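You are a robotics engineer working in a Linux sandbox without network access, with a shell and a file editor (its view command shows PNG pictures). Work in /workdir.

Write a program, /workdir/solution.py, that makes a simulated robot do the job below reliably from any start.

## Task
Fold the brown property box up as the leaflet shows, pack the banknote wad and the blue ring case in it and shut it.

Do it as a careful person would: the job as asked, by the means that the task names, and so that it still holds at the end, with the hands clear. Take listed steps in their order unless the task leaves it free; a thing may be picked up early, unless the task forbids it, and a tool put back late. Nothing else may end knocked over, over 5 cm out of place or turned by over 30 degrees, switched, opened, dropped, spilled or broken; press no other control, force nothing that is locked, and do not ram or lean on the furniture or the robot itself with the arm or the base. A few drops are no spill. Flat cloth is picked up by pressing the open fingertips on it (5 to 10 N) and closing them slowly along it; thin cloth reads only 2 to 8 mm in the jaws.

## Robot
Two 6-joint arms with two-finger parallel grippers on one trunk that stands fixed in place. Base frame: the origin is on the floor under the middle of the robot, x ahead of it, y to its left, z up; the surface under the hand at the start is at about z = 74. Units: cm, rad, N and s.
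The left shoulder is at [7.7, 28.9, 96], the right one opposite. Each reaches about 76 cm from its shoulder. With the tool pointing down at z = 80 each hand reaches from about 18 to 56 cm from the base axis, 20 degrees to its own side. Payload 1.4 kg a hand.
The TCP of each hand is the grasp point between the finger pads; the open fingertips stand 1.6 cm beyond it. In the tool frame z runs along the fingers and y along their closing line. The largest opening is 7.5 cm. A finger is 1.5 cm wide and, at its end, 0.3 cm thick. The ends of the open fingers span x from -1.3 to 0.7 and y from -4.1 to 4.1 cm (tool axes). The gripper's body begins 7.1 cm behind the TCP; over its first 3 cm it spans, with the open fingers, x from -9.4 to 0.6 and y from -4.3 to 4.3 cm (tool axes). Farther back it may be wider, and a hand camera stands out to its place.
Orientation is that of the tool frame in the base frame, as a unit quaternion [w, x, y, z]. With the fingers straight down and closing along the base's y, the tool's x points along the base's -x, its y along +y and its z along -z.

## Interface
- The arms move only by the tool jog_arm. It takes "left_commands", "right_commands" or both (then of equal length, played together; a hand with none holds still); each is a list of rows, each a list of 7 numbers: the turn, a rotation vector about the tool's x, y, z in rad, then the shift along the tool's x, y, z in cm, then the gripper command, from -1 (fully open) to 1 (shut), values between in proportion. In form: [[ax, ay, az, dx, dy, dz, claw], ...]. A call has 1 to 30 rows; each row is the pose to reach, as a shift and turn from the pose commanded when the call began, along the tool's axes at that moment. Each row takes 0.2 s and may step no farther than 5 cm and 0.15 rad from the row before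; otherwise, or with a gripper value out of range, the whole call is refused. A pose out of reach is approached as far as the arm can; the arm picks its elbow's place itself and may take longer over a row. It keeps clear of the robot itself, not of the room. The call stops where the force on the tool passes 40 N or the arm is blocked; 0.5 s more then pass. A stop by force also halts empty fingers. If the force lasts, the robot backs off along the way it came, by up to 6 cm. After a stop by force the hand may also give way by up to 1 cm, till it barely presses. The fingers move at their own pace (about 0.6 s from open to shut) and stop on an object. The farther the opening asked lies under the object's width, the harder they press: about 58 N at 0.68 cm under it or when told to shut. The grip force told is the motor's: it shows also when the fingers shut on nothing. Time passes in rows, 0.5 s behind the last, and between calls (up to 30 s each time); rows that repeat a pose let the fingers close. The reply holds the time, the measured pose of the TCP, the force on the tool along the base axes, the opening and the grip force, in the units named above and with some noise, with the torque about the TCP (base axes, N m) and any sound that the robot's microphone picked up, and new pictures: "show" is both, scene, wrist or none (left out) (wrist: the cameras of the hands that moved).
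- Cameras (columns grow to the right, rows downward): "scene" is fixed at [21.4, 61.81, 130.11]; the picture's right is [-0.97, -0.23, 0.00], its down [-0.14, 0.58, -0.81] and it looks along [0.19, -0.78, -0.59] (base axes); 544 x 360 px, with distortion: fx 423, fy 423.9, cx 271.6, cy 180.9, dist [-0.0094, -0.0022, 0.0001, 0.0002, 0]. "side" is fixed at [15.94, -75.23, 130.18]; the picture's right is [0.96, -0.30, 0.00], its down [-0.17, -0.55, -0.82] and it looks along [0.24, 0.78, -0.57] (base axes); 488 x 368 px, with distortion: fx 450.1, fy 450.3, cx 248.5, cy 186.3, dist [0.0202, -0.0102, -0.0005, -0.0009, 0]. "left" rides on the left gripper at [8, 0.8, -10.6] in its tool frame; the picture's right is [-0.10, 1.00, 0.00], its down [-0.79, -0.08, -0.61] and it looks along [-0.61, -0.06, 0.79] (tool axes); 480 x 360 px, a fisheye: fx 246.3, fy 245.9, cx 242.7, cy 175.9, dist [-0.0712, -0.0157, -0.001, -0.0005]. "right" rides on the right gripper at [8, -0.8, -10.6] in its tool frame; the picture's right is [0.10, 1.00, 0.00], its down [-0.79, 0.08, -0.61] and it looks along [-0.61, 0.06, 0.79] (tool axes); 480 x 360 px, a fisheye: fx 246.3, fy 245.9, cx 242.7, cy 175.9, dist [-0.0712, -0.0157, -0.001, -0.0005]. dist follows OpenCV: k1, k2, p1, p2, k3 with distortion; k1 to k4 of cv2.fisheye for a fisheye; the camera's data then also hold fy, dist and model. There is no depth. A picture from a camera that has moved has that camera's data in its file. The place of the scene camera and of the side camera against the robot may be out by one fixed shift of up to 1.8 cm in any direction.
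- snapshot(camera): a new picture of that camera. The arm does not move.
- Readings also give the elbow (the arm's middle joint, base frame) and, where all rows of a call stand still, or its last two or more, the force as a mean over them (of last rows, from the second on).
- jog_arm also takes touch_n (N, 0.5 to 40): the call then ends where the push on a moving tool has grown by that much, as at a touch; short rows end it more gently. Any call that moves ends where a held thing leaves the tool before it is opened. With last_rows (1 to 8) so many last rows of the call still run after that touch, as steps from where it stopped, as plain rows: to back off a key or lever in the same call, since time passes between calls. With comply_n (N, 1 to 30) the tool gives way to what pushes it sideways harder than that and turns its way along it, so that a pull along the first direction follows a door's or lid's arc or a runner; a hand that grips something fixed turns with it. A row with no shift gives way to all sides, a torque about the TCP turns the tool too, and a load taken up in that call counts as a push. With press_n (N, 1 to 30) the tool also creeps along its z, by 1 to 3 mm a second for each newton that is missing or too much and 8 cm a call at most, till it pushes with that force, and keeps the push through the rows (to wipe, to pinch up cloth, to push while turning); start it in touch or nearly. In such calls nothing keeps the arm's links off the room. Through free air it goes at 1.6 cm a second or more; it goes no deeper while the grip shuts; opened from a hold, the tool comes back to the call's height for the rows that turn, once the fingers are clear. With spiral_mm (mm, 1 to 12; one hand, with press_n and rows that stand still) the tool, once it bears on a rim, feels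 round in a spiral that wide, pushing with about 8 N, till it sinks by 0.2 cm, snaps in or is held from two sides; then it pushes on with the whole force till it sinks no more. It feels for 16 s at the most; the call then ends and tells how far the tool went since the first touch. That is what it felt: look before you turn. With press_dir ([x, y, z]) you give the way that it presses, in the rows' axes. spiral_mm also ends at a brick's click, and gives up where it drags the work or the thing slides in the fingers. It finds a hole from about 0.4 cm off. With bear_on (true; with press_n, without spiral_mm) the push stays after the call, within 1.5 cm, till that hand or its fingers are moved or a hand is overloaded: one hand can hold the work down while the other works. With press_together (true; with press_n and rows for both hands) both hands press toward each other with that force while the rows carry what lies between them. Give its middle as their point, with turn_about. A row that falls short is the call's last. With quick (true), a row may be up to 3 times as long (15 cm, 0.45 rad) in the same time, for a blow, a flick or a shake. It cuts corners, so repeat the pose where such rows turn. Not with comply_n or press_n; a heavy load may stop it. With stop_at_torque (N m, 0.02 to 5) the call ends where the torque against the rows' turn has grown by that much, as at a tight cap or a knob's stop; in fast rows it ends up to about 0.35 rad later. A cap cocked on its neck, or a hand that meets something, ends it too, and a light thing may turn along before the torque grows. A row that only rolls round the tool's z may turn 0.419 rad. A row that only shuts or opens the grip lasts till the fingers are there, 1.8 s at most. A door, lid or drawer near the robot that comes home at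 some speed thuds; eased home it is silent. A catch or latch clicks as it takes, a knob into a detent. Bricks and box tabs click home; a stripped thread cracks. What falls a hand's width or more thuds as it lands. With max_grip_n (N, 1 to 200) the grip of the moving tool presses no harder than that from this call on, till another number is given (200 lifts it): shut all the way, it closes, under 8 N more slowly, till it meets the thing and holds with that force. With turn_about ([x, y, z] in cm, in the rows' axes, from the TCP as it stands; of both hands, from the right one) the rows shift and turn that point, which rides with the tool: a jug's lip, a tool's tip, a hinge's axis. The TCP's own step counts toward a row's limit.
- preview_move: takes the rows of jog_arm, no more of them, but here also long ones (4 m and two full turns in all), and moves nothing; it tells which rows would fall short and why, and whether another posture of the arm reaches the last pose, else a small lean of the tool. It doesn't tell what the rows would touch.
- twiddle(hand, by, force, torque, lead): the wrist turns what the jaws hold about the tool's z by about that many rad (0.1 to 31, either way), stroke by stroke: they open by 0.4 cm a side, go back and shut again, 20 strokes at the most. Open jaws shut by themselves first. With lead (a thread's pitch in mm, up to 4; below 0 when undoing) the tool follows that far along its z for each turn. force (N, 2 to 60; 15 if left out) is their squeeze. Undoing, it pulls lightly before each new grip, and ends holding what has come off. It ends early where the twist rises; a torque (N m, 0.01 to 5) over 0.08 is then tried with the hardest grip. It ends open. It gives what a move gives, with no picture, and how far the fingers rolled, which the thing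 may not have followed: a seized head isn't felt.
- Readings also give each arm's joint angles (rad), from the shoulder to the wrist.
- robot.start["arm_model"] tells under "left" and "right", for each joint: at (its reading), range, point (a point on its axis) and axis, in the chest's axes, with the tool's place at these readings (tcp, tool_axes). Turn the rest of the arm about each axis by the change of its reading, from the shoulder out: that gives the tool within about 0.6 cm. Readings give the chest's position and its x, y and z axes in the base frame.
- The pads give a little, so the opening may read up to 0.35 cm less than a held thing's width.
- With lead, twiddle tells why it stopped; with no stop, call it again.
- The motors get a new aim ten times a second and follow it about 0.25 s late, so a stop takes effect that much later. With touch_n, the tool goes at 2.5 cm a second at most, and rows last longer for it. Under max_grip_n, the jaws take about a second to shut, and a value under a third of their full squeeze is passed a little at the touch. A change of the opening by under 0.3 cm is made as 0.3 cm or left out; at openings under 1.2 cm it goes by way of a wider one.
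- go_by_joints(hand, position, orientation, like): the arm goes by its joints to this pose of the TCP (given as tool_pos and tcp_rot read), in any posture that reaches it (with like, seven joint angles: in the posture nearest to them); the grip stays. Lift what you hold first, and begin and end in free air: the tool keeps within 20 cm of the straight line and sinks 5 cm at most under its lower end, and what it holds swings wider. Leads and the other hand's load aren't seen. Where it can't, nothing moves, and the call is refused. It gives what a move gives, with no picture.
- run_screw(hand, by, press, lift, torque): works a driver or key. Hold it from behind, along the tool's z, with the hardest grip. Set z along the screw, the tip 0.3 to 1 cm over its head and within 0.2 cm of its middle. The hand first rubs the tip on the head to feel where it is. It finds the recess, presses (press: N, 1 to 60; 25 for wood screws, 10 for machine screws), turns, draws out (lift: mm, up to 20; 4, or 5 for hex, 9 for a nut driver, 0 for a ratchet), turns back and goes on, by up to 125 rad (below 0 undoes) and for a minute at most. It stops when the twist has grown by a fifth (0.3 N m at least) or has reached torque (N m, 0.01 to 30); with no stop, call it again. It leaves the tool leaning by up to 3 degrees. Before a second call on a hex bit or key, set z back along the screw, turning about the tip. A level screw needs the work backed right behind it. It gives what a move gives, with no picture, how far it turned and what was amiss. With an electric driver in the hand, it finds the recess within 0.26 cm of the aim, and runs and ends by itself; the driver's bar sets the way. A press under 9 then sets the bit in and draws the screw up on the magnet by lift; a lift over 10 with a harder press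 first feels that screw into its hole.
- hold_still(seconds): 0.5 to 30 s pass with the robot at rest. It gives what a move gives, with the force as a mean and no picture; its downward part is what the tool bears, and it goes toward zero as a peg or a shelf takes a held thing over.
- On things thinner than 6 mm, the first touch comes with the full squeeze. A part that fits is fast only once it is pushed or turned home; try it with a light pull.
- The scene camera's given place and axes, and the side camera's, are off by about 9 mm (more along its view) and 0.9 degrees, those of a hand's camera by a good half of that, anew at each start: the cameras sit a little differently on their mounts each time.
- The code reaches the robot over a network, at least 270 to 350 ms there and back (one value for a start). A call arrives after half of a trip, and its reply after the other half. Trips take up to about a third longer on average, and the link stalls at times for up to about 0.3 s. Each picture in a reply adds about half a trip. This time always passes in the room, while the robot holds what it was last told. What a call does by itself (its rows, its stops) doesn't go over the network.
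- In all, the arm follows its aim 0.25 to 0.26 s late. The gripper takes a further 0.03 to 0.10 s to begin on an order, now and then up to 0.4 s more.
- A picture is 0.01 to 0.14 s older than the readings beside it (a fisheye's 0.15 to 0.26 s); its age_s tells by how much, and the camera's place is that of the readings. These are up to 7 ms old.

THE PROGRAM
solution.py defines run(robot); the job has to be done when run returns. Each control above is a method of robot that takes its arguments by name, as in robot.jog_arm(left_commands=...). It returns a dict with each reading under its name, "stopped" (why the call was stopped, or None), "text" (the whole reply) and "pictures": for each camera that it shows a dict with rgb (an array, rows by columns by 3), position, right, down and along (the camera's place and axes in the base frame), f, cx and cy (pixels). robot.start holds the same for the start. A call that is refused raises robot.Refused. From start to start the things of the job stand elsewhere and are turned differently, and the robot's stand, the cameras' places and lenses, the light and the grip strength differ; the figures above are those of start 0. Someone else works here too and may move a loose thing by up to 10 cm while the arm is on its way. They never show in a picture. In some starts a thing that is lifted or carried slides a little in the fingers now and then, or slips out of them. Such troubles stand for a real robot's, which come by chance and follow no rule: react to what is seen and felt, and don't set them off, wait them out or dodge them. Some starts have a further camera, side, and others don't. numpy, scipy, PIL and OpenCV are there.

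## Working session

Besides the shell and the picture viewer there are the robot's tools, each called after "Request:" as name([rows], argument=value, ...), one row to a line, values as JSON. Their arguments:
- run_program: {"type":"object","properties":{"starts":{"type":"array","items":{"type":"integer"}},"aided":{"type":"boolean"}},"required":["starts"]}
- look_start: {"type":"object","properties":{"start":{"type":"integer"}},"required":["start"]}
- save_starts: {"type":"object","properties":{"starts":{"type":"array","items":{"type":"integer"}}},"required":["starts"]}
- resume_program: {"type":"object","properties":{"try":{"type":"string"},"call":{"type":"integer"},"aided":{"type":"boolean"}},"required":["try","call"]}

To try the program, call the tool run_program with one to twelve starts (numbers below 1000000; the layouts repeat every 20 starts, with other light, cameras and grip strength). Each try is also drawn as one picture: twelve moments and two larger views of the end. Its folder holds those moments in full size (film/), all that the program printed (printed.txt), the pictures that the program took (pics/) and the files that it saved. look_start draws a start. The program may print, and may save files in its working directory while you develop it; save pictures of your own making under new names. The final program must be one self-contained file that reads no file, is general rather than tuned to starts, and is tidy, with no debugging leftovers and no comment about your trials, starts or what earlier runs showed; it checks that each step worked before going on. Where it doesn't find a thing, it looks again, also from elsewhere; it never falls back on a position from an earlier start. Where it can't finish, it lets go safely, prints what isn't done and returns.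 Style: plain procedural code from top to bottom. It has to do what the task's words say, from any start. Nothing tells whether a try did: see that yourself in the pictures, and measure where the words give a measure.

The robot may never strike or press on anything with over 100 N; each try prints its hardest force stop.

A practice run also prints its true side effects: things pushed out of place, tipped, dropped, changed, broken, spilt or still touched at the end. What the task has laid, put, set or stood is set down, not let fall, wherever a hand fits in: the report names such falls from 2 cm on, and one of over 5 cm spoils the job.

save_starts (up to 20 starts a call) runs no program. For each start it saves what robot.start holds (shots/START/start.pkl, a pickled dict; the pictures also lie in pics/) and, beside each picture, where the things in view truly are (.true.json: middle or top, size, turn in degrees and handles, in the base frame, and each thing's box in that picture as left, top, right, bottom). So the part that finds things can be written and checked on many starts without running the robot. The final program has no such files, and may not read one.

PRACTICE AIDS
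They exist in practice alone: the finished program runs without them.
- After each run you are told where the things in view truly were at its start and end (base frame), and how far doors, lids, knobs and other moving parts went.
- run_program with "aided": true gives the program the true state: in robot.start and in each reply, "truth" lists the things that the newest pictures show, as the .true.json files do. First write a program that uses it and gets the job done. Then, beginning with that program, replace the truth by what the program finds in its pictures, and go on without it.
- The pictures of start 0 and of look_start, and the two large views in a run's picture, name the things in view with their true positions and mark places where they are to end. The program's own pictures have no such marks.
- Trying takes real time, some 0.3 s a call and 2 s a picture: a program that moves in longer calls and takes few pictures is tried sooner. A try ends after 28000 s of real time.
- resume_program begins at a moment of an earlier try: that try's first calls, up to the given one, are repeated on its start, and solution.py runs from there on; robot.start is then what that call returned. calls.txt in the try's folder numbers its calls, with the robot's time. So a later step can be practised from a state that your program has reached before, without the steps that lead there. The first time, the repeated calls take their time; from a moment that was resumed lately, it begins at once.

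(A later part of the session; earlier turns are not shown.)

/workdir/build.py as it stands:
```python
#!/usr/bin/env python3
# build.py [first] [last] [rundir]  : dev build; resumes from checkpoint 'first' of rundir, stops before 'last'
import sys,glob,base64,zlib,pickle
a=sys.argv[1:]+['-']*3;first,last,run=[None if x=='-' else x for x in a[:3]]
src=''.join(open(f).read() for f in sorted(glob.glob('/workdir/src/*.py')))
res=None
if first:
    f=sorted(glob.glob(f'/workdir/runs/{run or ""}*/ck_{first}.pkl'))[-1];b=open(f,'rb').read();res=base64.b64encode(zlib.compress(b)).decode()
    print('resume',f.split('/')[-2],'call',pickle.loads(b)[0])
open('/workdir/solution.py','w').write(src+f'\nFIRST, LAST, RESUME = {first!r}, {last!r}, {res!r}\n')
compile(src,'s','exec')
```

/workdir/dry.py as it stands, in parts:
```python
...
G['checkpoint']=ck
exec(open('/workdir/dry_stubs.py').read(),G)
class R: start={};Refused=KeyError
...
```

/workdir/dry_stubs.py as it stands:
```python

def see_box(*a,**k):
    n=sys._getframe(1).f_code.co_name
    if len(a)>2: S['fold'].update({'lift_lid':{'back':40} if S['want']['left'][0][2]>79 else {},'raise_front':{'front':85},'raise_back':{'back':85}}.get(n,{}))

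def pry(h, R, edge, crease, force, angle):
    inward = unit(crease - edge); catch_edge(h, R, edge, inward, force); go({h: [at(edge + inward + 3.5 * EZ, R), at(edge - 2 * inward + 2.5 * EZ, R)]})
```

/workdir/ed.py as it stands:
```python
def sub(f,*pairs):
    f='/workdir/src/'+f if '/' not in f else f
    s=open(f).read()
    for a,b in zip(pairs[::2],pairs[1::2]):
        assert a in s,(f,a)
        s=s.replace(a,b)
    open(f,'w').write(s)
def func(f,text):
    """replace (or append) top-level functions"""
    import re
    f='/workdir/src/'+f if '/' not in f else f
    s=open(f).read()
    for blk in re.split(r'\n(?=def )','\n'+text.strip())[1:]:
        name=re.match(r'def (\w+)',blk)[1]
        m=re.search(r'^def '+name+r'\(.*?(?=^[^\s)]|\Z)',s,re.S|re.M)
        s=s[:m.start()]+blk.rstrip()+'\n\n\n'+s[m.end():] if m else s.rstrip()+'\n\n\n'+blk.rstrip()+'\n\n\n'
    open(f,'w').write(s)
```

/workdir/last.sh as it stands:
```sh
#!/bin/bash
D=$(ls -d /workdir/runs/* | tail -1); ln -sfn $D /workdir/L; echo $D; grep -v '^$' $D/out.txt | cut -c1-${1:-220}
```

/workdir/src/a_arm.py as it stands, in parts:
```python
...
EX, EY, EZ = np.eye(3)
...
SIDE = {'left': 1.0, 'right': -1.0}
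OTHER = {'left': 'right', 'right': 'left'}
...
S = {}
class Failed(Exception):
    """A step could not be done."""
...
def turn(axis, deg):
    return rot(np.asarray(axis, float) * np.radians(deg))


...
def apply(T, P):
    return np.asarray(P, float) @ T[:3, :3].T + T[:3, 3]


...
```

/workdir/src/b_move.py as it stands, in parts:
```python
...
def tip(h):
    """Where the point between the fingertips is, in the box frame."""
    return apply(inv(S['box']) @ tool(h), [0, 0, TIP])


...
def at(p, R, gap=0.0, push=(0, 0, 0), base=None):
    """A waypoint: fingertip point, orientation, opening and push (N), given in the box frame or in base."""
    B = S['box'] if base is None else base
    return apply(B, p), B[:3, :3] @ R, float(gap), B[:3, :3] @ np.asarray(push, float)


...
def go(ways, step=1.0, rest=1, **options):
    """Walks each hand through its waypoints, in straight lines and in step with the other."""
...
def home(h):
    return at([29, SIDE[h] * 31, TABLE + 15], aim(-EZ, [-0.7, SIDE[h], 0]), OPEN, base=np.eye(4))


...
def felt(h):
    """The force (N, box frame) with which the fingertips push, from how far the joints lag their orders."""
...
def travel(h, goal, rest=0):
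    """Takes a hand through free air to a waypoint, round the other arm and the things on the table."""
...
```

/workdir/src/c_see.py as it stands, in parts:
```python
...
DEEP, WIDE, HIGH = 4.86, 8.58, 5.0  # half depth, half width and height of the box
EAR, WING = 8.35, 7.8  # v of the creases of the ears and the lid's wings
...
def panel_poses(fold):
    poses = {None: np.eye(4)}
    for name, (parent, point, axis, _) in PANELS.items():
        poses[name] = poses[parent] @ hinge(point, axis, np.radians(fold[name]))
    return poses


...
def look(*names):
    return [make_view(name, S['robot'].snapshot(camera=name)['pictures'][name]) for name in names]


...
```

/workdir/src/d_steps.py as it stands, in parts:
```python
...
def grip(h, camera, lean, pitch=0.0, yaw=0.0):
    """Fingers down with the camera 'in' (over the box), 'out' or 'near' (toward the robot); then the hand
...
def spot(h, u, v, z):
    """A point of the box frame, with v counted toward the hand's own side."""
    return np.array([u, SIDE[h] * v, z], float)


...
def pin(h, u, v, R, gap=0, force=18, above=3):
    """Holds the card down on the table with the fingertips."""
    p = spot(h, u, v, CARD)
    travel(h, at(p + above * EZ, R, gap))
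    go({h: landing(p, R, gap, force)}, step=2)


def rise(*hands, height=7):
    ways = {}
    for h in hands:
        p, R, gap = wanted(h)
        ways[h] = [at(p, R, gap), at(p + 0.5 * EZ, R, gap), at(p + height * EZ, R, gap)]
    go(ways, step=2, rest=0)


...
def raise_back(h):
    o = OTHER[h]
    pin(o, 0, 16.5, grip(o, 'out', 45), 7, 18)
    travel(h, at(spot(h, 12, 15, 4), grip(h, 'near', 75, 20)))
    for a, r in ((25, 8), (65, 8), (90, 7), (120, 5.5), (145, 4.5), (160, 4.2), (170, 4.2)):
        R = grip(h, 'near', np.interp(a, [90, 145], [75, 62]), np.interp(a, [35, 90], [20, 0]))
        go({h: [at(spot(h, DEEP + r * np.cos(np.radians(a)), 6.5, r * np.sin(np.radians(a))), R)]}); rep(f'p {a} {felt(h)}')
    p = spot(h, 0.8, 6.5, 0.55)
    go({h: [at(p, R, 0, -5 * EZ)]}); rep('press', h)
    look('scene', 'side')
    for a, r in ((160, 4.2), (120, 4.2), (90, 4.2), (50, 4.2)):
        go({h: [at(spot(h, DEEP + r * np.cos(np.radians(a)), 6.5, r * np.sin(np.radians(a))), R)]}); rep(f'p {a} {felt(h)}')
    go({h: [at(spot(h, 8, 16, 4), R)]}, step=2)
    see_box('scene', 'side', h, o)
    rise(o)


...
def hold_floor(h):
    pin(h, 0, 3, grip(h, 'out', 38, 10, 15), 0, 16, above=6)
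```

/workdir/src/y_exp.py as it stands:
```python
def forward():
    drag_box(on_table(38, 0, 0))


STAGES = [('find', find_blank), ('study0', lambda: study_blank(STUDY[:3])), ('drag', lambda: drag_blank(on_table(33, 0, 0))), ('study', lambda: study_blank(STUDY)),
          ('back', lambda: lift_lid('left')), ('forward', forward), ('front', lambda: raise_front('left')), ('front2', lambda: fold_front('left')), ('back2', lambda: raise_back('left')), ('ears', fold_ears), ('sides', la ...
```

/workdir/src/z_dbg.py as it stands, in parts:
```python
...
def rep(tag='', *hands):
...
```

Request:
resume_program(try="033_start13", call=157, aided=true)

```text
start 13: the program ran to its end; ended at 613 s after 187 calls; force stops 0; side effects: none; picture: runs/035_start13/film.png
truly, at the start (base frame, cm): brown property box middle [31.1, -2.1, 74.1], turned -105.0 degrees; banknote wad middle [44.8, 27.8, 74.9], turned 92.0 degrees; brown property box inside top [31.5, -2.2, 74.2], turned -105.0 degrees; blue ring case middle [43.9, -28.7, 75.2], turned 85.0 degrees; brown property box right back ear middle [35.4, -14.0, 74.1], turned to 0.0 degrees (shut 90.0, open 0.0); brown property box right lid wing middle [42.9, -15.1, 74.1], turned to 0.0 degrees (shut 90.0, open 0.0); brown property box right inner wall middle [26.9, -18.0, 74.1], turned to -0.0 degrees (shut 90.0, open 0.0); brown property box right wall top middle [27.6, -15.5, 74.1], turned to -0.0 degrees (shut 90.0, open 0.0); brown property box right outer wall middle [28.3, -12.8, 74.1], turned to -0.0 degrees (shut 90.0, open 0.0); brown property box left front ear middle [26.8, 9.8, 74.1], turned to -0.0 degrees (shut 90.0, open 0.0); brown property box left outer wall middle [33.9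, 8.7, 74.1], turned to -0.0 degrees (shut 90.0, open 0.0); brown property box left wall top middle [34.6, 11.3, 74.1], turned to -0.0 degrees (shut 90.0, open 0.0); brown property box back wall middle [38.2, -3.9, 74.1], turned to -0.0 degrees (shut 90.0, open 0.0); brown property box lid middle [45.2, -5.8, 74.1], turned to -0.0 degrees (shut 90.0, open 0.0); brown property box front wall middle [24.0, -0.2, 74.1], turned to 0.0 degrees (shut 90.0, open 0.0); brown property box left inner wall middle [35.3, 13.9, 74.1], turned to -0.0 degrees (shut 90.0, open 0.0)
truly, at the end (base frame, cm): brown property box middle [41.5, 0.7, 74.1], turned -94.0 degrees; banknote wad middle [44.8, 27.8, 74.9], turned 92.0 degrees; brown property box inside top [41.9, 0.7, 74.2], turned -94.0 degrees; blue ring case middle [43.9, -28.7, 75.2], turned 85.0 degrees; brown property box right inner wall middle [40.8, -7.8, 82.0], turned to 8.5 degrees (shut 90.0, open 0.0); brown property box right wall top middle [40.8, -8.3, 79.3], turned to 6.1 degrees (shut 90.0, open 0.0); brown property box front wall middle [34.7, 1.3, 75.5], turned to 35.1 degrees (shut 90.0, open 0.0); brown property box back wall middle [47.9, 0.2, 76.0], turned to 50.4 degrees (shut 90.0, open 0.0); brown property box right outer wall middle [40.8, -8.0, 76.6], turned to 84.9 degrees (shut 90.0, open 0.0); brown property box left outer wall middle [42.4, 11.8, 74.1], turned to 0.2 degrees (shut 90.0, open 0.0); brown property box left lid wing middle [51.9, 8.2, 82.8], turned to 75.8 degrees (shut 90.0, open 0.0); brown property box left front ear middle [35.6, 11.6, 75.4], turned to 0.2 degrees (shut 90.0, open 0.0); brown property box left back ear middle [48.6, 10.6, 75.9], turned to 0.1 degrees (shut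 90.0, open 0.0); brown property box right back ear middle [45.6, -7.8, 77.2], turned to 92.6 degrees (shut 90.0, open 0.0); brown property box lid middle [52.5, -0.1, 81.6], turned to -0.2 degrees (shut 90.0, open 0.0); brown property box left wall top middle [42.6, 14.5, 74.1], turned to 0.6 degrees (shut 90.0, open 0.0)
truly, parts that move: brown property box right back ear turns from 90 (shut) to 0 (open) degrees: 0 at the start, -24.3 to 160.8 on the way, 92.6 at the end; brown property box right lid wing turns from 90 (shut) to 0 (open) degrees: 0 at the start, 0 to 0.2 on the way, 0.2 at the end; brown property box right inner wall turns from 90 (shut) to 0 (open) degrees: -0 at the start, -0.5 to 23.4 on the way, 8.5 at the end; brown property box right wall top turns from 90 (shut) to 0 (open) degrees: -0 at the start, -0.6 to 19.5 on the way, 6.1 at the end; brown property box right outer wall turns from 90 (shut) to 0 (open) degrees: -0 at the start, -0 to 147.5 on the way, 84.9 at the end; brown property box left front ear turns from 90 (shut) to 0 (open) degrees: -0 at the start, -2.5 to 1.9 on the way, 0.2 at the end; brown property box left outer wall turns from 90 (shut) to 0 (open) degrees: -0 at the start, -0.4 to 1 on the way, 0.2 at the end; brown property box left wall top turns from 90 (shut) to 0 (open) degrees: -0 at the start, -0 to 0.9 on the way, 0.6 at the end
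```

```bash
cd /workdir && ./last.sh | grep -v "^\[18[7-9]\|^\[19"
```

```text
/workdir/runs/035_start13
[157] == before front2
[163] f [-9.47  4.    0.94] err [-0.33 -0.03 -0.21] F [-0.34  1.43  2.91] box [38.4, 0.7, 74.1] y0 t0 back=34.8 front=18.4
[164] f [-9.12  4.    1.7 ] err [-0.35 -0.02 -0.17] F [0.07 1.83 3.25] front=27.9
[165] f [-8.64  4.    2.39] err [-0.27  0.07 -0.04] F [1.58 0.55 0.56] front=38.8
[166] f [-8.05  4.    2.98] err [-0.61  0.14 -0.36] F [1.6  1.7  2.77] front=43.2
[167] f [-7.36  4.    3.46] err [-0.58  0.17 -0.2 ] F [3.38 0.48 1.14] front=54.8
[168] f [-6.19  4.    3.66] err [0.83 0.08 0.27] F [-0.97  2.64  5.57] front=86.9
[169] f [-4.86  4.    3.9 ] err [-0.16  0.06  0.01] F [0.3  1.63 4.11] front=93.1
[170] f [-3.53  4.    3.66] err [ 0.79 -0.55  0.9 ] F [-0.79  2.29  4.25] front=117
[171] f [-2.35  4.    2.99] err [ 1.31 -0.52  1.36] F [-1.2   1.22  1.68] front=56.8
[172] f [-1.75  4.    2.35] err [ 0.11 -0.14  0.18] F [-1.76  1.57  2.51] 
[173] f [-1.48  4.    1.95] err [-0.05  0.03  0.05] F [-1.    0.84  2.17] 
[180] see front=52.3
[182] after front2 box [38.5, 0.8, 74.1] y0 t0 LW=18.2
[182] == before back2
[186] p 25 [ 0.31 -0.53  0.73] box [38.5, 0.8, 74.6] y0 t3 LW=19.1 RO=2.7
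[204] see 
[205] after back2 
[205] == before ears
[211] f [ 8.4  12.09  2.  ] err [ 0.11  0.06 -0.12] F [ 0.21 -0.32 -0.18] back=101 LW=20
[212] f [ 6.75 12.02  2.  ] err [0.48 0.05 0.08] F [-0.07 -0.61 -0.52] LW=35.8
[213] f [ 5.3  11.26  2.  ] err [ 0.34  0.27 -0.11] F [ 0.5  -1.84 -1.54] LBE=2 LW=52
[214] f [4.52 9.85 2.  ] err [0.95 0.64 0.22] F [ 1.21 -4.78 -4.24] LBE=11 LO=-0 LW=73.8
[215] f [4.44 8.35 2.  ] err [1.19 0.93 0.29] F [ 4.36 -8.94 -9.39] box [38.5, 0.8, 74.1] y0 t0 back=103 LBE=10.1 LW=93.6 lid=-2.5
[216] f [4.75 6.96 2.  ] err [2.27 1.7  0.5 ] F [ 3.7  -9.44 -8.75] box [39.0, 0.4, 74.1] y-4 t0 back=100 LW=128 lid=-4.1
[217] f [5.4  6.02 2.  ] err [2.3  1.55 0.84] F [ 1.16 -7.77 -5.57] back=92.6 LBE=14.1 LW=131
[218] f [6.09 5.49 2.  ] err [2.35 1.51 1.04] F [ 1.69 -8.71 -5.98] box [39.1, 0.3, 74.1] y-5 t0 back=88.4 LBE=15 LW=136 lid=-0.9
[219] f [6.34 5.36 2.  ] err [2.3  1.72 0.91] F [ 1.01 -8.43 -5.28] back=85.9 LBE=13.4 LW=135 lid=0.1
[224] see back=87.1 LBE=0.1 LT=0.9 LW=77.7
[227] f [-7.07 12.09  2.  ] err [-0.28 -0.03 -0.08] F [0.05 0.44 1.28] LFE=1.9
[228] f [-5.42 12.02  2.  ] err [-1.96  0.13 -0.22] F [ 4.42 -2.16 -5.53] LFE=0.2
[229] f [-3.96 11.26  2.  ] err [-3.31  1.09 -1.23] F [ 6.11 -3.79 -6.84] box [39.5, 0.1, 74.1] y-8 t0 back=86.1 front=34.9 LFE=-2.5
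[230] f [-3.19  9.85  2.  ] err [-4.37  2.48 -1.55] F [ 6.93 -6.89 -7.51] box [39.5, 0.0, 74.1] y-8 t0 front=27.4
[231] f [-3.11  8.35  2.  ] err [-4.66  4.01 -1.9 ] F [ 5.94 -9.55 -5.71] front=20.9 LFE=-1.5
[232] f [-3.41  6.96  2.  ] err [-3.93  4.53 -1.85] F [  4.58 -11.14  -3.51] box [39.9, -0.9, 74.1] y-8 t0 
[233] f [-4.07  6.02  2.  ] err [-3.19  4.6  -1.58] F [  3.87 -12.92  -4.89] box [40.1, -1.5, 74.1] y-7 t0 LFE=1.5
[234] f [-4.76  5.49  2.  ] err [-2.77  4.73 -1.65] F [  2.75 -13.07  -4.59] box [40.1, -1.6, 74.1] y-7 t0 back=85
[235] f [-5.01  5.36  2.  ] err [-2.52  4.7  -1.63] F [  2.37 -13.52  -5.  ] box [40.1, -1.7, 74.1] y-6 t0 front=19.4 LFE=0.2
[240] see box [40.3, -1.7, 74.1] y-9 t0 front=51.2
[247] f [  5.7  -12.09   2.  ] err [0.29 0.   0.21] F [ 0.57  0.59 -0.73] box [40.2, -1.2, 74.1] y-10 t0 LW=76.5 RBE=2.9
[248] f [  4.06 -12.02   2.  ] err [ 0.71 -0.02  0.36] F [-0.55  0.27  0.09] back=86 RBE=15.7
[249] f [  2.6  -11.26   2.  ] err [0.4  0.04 0.45] F [ 0.39  1.98 -2.45] RBE=41.7
[250] f [ 1.82 -9.85  2.  ] err [-0.25 -0.11 -0.13] F [ 1.41  2.88 -2.97] RBE=66.4
[251] f [ 1.74 -8.35  2.  ] err [-0.06  0.01 -0.24] F [ 0.28  1.22 -0.59] RBE=89.9
[252] f [ 2.05 -6.96  2.  ] err [0.   0.11 0.06] F [ 0.97  1.62 -1.62] back=80.7 RBE=115
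[253] f [ 2.71 -6.02  2.  ] err [-0.04 -0.12 -0.19] F [ 0.61  1.27 -1.54] back=78.1 RBE=132
[254] f [ 3.39 -5.49  2.  ] err [-0.25 -0.09 -0.31] F [0.18 0.43 0.07] RBE=142
[255] f [ 3.65 -5.36  2.  ] err [-0.15 -0.04 -0.08] F [0.26 0.38 0.24] back=76.5 RBE=148
[260] see RBE=82.9
[263] f [ -7.13 -12.09   2.  ] err [-0.19 -0.07 -0.04] F [-0.19 -0.93  2.25] 
[264] f [ -5.49 -12.02   2.  ] err [-1.78 -0.14 -0.09] F [ 3.6   1.46 -4.24] 
[265] f [ -4.03 -11.26   2.  ] err [-2.75 -1.14 -1.13] F [ 5.42  2.25 -4.84] box [40.7, -0.8, 74.1] y-5 t0 front=32.4 RFE=-2.2
[266] f [-3.26 -9.85  2.  ] err [-3.34 -2.52 -1.65] F [ 5.46  4.18 -3.57] box [40.9, -0.6, 74.1] y-3 t0 front=22.7
[267] f [-3.17 -8.35  2.  ] err [-3.44 -3.81 -1.79] F [ 5.26  8.36 -5.46] box [41.0, -0.4, 74.1] y-2 t0 front=18.8 RFE=-0.7
[268] f [-3.48 -6.96  2.  ] err [-2.93 -4.79 -1.77] F [ 3.34 11.57 -7.76] box [41.2, 0.0, 74.1] y-1 t0 front=17.5
[269] f [-4.14 -6.02  2.  ] err [-2.37 -5.51 -1.82] F [ 1.35 13.58 -8.58] box [41.3, 0.2, 74.1] y-2 t0 front=16.5
[270] f [-4.82 -5.49  2.  ] err [-2.52 -4.9  -1.75] F [ 1.1  11.7  -3.51] box [41.3, 0.6, 74.1] y-4 t0 front=18.3
[271] f [-5.08 -5.36  2.  ] err [-2.47 -4.63 -1.72] F [ 1.4  11.87 -3.08] box [41.4, 0.9, 74.1] y-5 t0 
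[276] see box [41.4, 0.9, 74.1] y-4 t0 front=48.9 RFE=0.5
[277] after ears box [41.5, 0.6, 74.1] y-4 t0 
[277] == before sides
[280] see 
[291] pry [-0.02 -0.33  0.06] [-0.02  7.06 -1.84] 5:1.4/6.8 12:1.0/7.0 19:1.0/7.0 24:1.7/6.7 28:2.2/6.3 59:1.2/0.3
[304] pry [-0.2  -0.34 -0.  ] [ 0.46  7.28 -3.77] 7:-0.7/7.3 13:0.2/7.1 19:1.5/6.7 21:2.0/6.5 26:1.3/7.6 33:2.6/5.9 40:2.1/5.2
[306] see RI=7.5 RT=2.4
[306] after sides 
[306] == before roll
[308] f [  0.   -17.19   1.77] err [ 0.04 -0.23  0.02] F [1.26 1.37 0.41] RI=12.1 RO=9.1 RT=7.1
[309] f [  0.   -16.58   3.59] err [ 0.33 -0.07  0.39] F [ 1.1   1.84 -0.34] RI=15.5 RO=18.1 RT=10.3
[310] f [  0.   -15.39   5.46] err [ 0.32 -0.04  0.28] F [0.36 1.28 0.2 ] RO=31.9
[311] f [  0.   -13.76   6.96] err [ 0.11 -0.02  0.24] F [0.14 1.12 0.2 ] RO=46.5
[312] f [  0.   -11.79   7.99] err [0.1  0.09 0.29] F [ 0.11  1.05 -0.19] RO=61.5
[313] f [ 0.   -9.62  8.47] err [-0.02  0.05  0.14] F [ 0.4   1.41 -0.81] RBE=85.2 RO=75.9
[314] f [ 0.   -8.14  8.47] err [0.02 0.03 0.07] F [-0.06  0.49  0.02] RBE=88.3 RO=86.2
[317] f [ 0.   -6.73  8.53] err [ 0.01 -0.33 -0.22] F [-0.04  0.91 -0.12] RBE=104 RI=14.2 RO=93.7
[318] f [ 0.   -5.8   7.75] err [ 0.06 -0.02  0.22] F [ 0.26  1.62 -1.28] back=75.3 RBE=128 RI=16.6 RO=101 RT=11.8
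[319] f [ 0.   -5.19  6.7 ] err [0.15 0.61 0.51] F [ 0.36  0.61 -1.85] back=70.2 RBE=140 RI=18.1 RO=110 RT=12.9
[320] f [ 0.   -4.99  5.81] err [0.28 0.53 0.41] F [ 0.32  0.06 -2.11] back=68.7 RBE=144 RI=20.5 RO=115 RT=15.5
[321] f [ 0.   -5.03  4.89] err [0.47 0.65 0.65] F [ 0.79 -0.11 -3.83] back=66.2 RBE=148 RI=21.8 RO=120 RT=19.5
[325] f [ 0.   -8.5   5.25] err [0.37 0.23 0.41] F [-0.29 -0.16 -0.52] back=59.3 RBE=150 RI=11.3 RO=126 RT=9.3
[326] f [ 0.   -8.25  4.05] err [ 0.18 -0.06  0.23] F [ 0.51  0.69 -2.58] 
[327] f [ 0.   -6.95  4.  ] err [-0.05 -0.48 -0.22] F [ 0.66  1.61 -2.45] RBE=154 RI=8.9 RO=128 RT=7.3
[328] f [ 0.  -7.   3.4] err [ 0.04 -0.05  0.29] F [ 1.82  2.61 -4.98] front=48 RBE=161 RO=133
[329] f [ 0.   -7.2   2.75] err [0.18 0.62 0.49] F [ 1.65  1.3  -4.55] back=43.8 front=39.3 RBE=158 RO=141 RT=6.4
[330] f [ 0.   -7.55  2.15] err [0.46 0.86 0.39] F [ 0.79 -0.19 -3.05] back=35.2 front=33.2 RO=147
[331] f [ 0.   -7.95  1.7 ] err [-0.09 -0.33 -0.37] F [ 0.25 -0.1  -1.57] RBE=158 RO=148
[332] f [ 0.   -8.25  1.5 ] err [-0.26 -0.46 -0.51] F [-0.45 -0.04  0.85] RBE=157 RO=146
[333] f [ 0.   -8.35  1.5 ] err [-0.29 -0.37 -0.53] F [-0.8  -0.02  2.81] RBE=154 RO=144
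[338] open box [41.5, 0.7, 74.1] y-4 t0 back=45 front=35.1 RBE=128 RO=118
[343] see box [41.5, 0.8, 74.1] y-4 t0 back=50.2 RBE=92.6 RO=85
[344] after roll box [41.5, 0.7, 74.1] y-4 t0 
[344] == before sides2
[344] cpu 5.43
```

```bash
cd /workdir
cat > /tmp/e.py <<'EOF'
import sys; sys.path.insert(0,'/workdir')
from ed import *
func('d_steps.py', '''
def follow(h, points, limit=3.0):
    """Pushes along the waypoints, aiming beyond each by what the fingertips fell short before."""
    lead = np.zeros(3)
    for p, *rest in points:
        go({h: [at(p + lead, *rest)]})
        lead = lead + 0.7 * (p - tip(h))
        rep(f'f {p} err {tip(h) - p}')
        lead *= min(1, limit / np.linalg.norm(lead))


def expect(name, low, high):
    if not low <= S['fold'][name] <= high:
        raise Failed(f'{name} {S["fold"][name]}')


def fold_front(h):
    o = OTHER[h]
    rise(o, height=1.5)
    pin(o, 2, 0, grip(o, 'near', 38, 14), 0, 20, above=1.5)
    R = grip(h, 'out', 35, 15)
    travel(h, at(spot(h, -11.5, 4, 2), R))
    go({h: [at(spot(h, -11, 4, 0.6), R)]})
    arc = [(spot(h, -DEEP - 0.1, 4, -0.7) + turn(EY, a) @ [-4.8, 0, 0], R, 0, turn(EY, a) @ [0, 0, a / 30]) for a in (20, 33, 46, 60)]
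    R = grip(h, 'out', 35, 28)
    follow(h, arc + [(spot(h, -DEEP, 4, 0) + turn(EY, a) @ [-3.6, 0, 0.4], R, 0, turn(EY, a) @ [0, 0, 2]) for a in (80, 105, 130, 148, 158, 160, 160)])
    look('scene', 'side')
    go({h: [at(spot(h, u, 4, z), R) for u, z in ((-2, 2.8), (-4.9, 3.4), (-7, 3.4), (-7.5, 7))]})
    see_box('scene', 'side', h, o)
    expect('front', 84, 95)
    travel(h, home(h))
    rise(o)


def flatten_wing(h):
    hold_floor(OTHER[h])
    lid = panel_poses(S['fold'])['lid']

    def point(a, r, gap):
        Q = lid[:3, :3] @ turn(EY, 90) @ turn(SIDE[h] * EZ, a)
        return at(apply(lid, spot(h, 15, WING, 0)) + Q @ spot(h, 0, r, 0), Q @ grip(h, 'out', 30), gap)
    bent = S['fold'][h + ' wing']
    travel(h, point(bent, 6, 4))
    go({h: [point(bent, 2.7, 4), point(bent, 2.7, 0)]}, rest=2); rep('pinched')
    go({h: [point(a, 2.7, 0) for a in (0, -15)]}); rep('turned')
    go({h: [point(a, 2.7, 0) for a in (-32,)]}); rep('turned')
    go({h: [point(-15, 2.7, 0), point(-5, 2.7, 0), point(-5, 2.7, 4), point(-5, 2.7, 4), point(-5, 7, 4)]})
    see_box(h)
    expect(h + ' wing', -20, 8)


def fold_ear(h, end):
    """end is 1 for the back ear, -1 for the front one."""
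    name = 'back' if end > 0 else 'front'
    crease = spot(h, end * DEEP, EAR, 1.4)
    first = S['fold'][f'{h} {name} ear'] - 30

    def point(a, more=0):
        lean, pitch = (np.interp(a, [40, 150], ends) for ends in (((47, 42), (25, 35)) if end > 0 else ((35, 40), (8, -10))))
        r = np.interp(a, [40, 90], [3.7, 3.3]) + more
        return crease + r * spot(h, -end * np.sin(np.radians(a)), np.cos(np.radians(a)), 0), grip(h, 'out', lean, pitch)
    travel(h, at(*point(first, 2)))
    go({h: [at(*point(a)) for a in (first, -30, -10, 15) if a >= first]})
    follow(h, [point(a) for a in (40, 65, 90, 115, 135, 150, 162, 164)], 2)
    look('scene', 'side', h)
    go({h: [at(*point(a)) for a in (140, 110, 80, 60)] + [at(*point(50, 2.5))]})
    see_box(h)
    expect(f'{h} {name} ear', 80, 110)


def set_front(h, angle):
    """Nudges the front wall, which friction in its crease holds anywhere within some degrees."""
    way = np.sign(angle - S['fold']['front'])
    R = grip(h, 'out', 35, 12 * way)
    start, end = (spot(h, -DEEP, 5, 0) + turn(EY, a) @ [-3.8, 0, 0.4 * way] for a in (S['fold']['front'] - 18 * way, angle))
    travel(h, at(start + 3 * EZ, R))
    go({h: [at(start, R), at(end, R)]}); rep('nudged')
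    go({h: [at(start, R), at(start + 3 * EZ, R)]})
    see_box()


def set_back(h):
    R = grip(h, 'out', 45, 0)
    travel(h, at(spot(h, 9, 11, 9.5), R))
    go({h: [at(spot(h, 4.8, 10.5, 9.5), R)]}); rep('nudged')
    go({h: [at(spot(h, 8, 11, 9.5), R), at(spot(h, 8, 14, 9.5), R)]})
    see_box()


def fold_ears(h):
    o = OTHER[h]
    if not S['want'][o][3].any():
        travel(h, home(h))
        hold_floor(o)
    if S['fold']['front'] > 87:
        set_front(h, 72)
    fold_ear(h, 1)
    fold_ear(h, -1)
    if h == 'right':
        set_front(h, 95)
        set_back(h)
    rise(o)
''')
sub('y_exp.py', "('ears', fold_ears)", "('wing', lambda: flatten_wing('left')), ('ears', lambda: fold_ears('left')), ('ears2', lambda: fold_ears('right'))")
sub('d_steps.py', "R)]}); rep(f'p {a} {felt(h)}')\n    p = spot", "R)]})\n    p = spot", "R)]}); rep(f'p {a} {felt(h)}')\n    go({h: [at(spot(h, 8, 16", "R)]})\n    go({h: [at(spot(h, 8, 16", "grip(o, 'out', 45), 7, 18", "grip(o, 'out', 41), 7, 18")
open('/workdir/dry_stubs.py','a').write("\ndef expect(*a): pass\n")
EOF
python3 /tmp/e.py && ./build.py front2 sides2 033 && ./dry.py | grep -v raise_back
```

```text
resume 033_start13 call 157
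('l', 'fold_ear:1029<fold_ears:972') room*10,arm,slab,table,hand,box [ 5.76 11.78 11.41  0.88 10.18  0.16]
('l', 'follow:1012<fold_ear:1030') room*10,arm,slab,table,hand,box [4.55 4.29 7.04 0.88 2.57 0.22]
('l', 'fold_ear:1032<fold_ears:973') room*10,arm,slab,table,hand,box [ 7.22  4.43 14.19  0.97  3.31  0.44]
('r', 'fold_ear:1029<fold_ears:972') room*10,arm,slab,table,hand,box [ 6.69 11.94 12.8   0.88 10.18  0.45]
 dry done
```

```bash
cd /workdir && ls && wc -l src/*.py
```

```text
L
brief.sh
build.py
cam.py
dev.py
dry.py
dry_stubs.py
ed.py
last.sh
mont.py
old
pics
runs
shots
solution.py
src
start0
t.py
tr.py
v
  187 src/a_arm.py
  245 src/b_move.py
  324 src/c_see.py
  361 src/d_steps.py
    6 src/y_exp.py
  116 src/z_dbg.py
 1239 total
```

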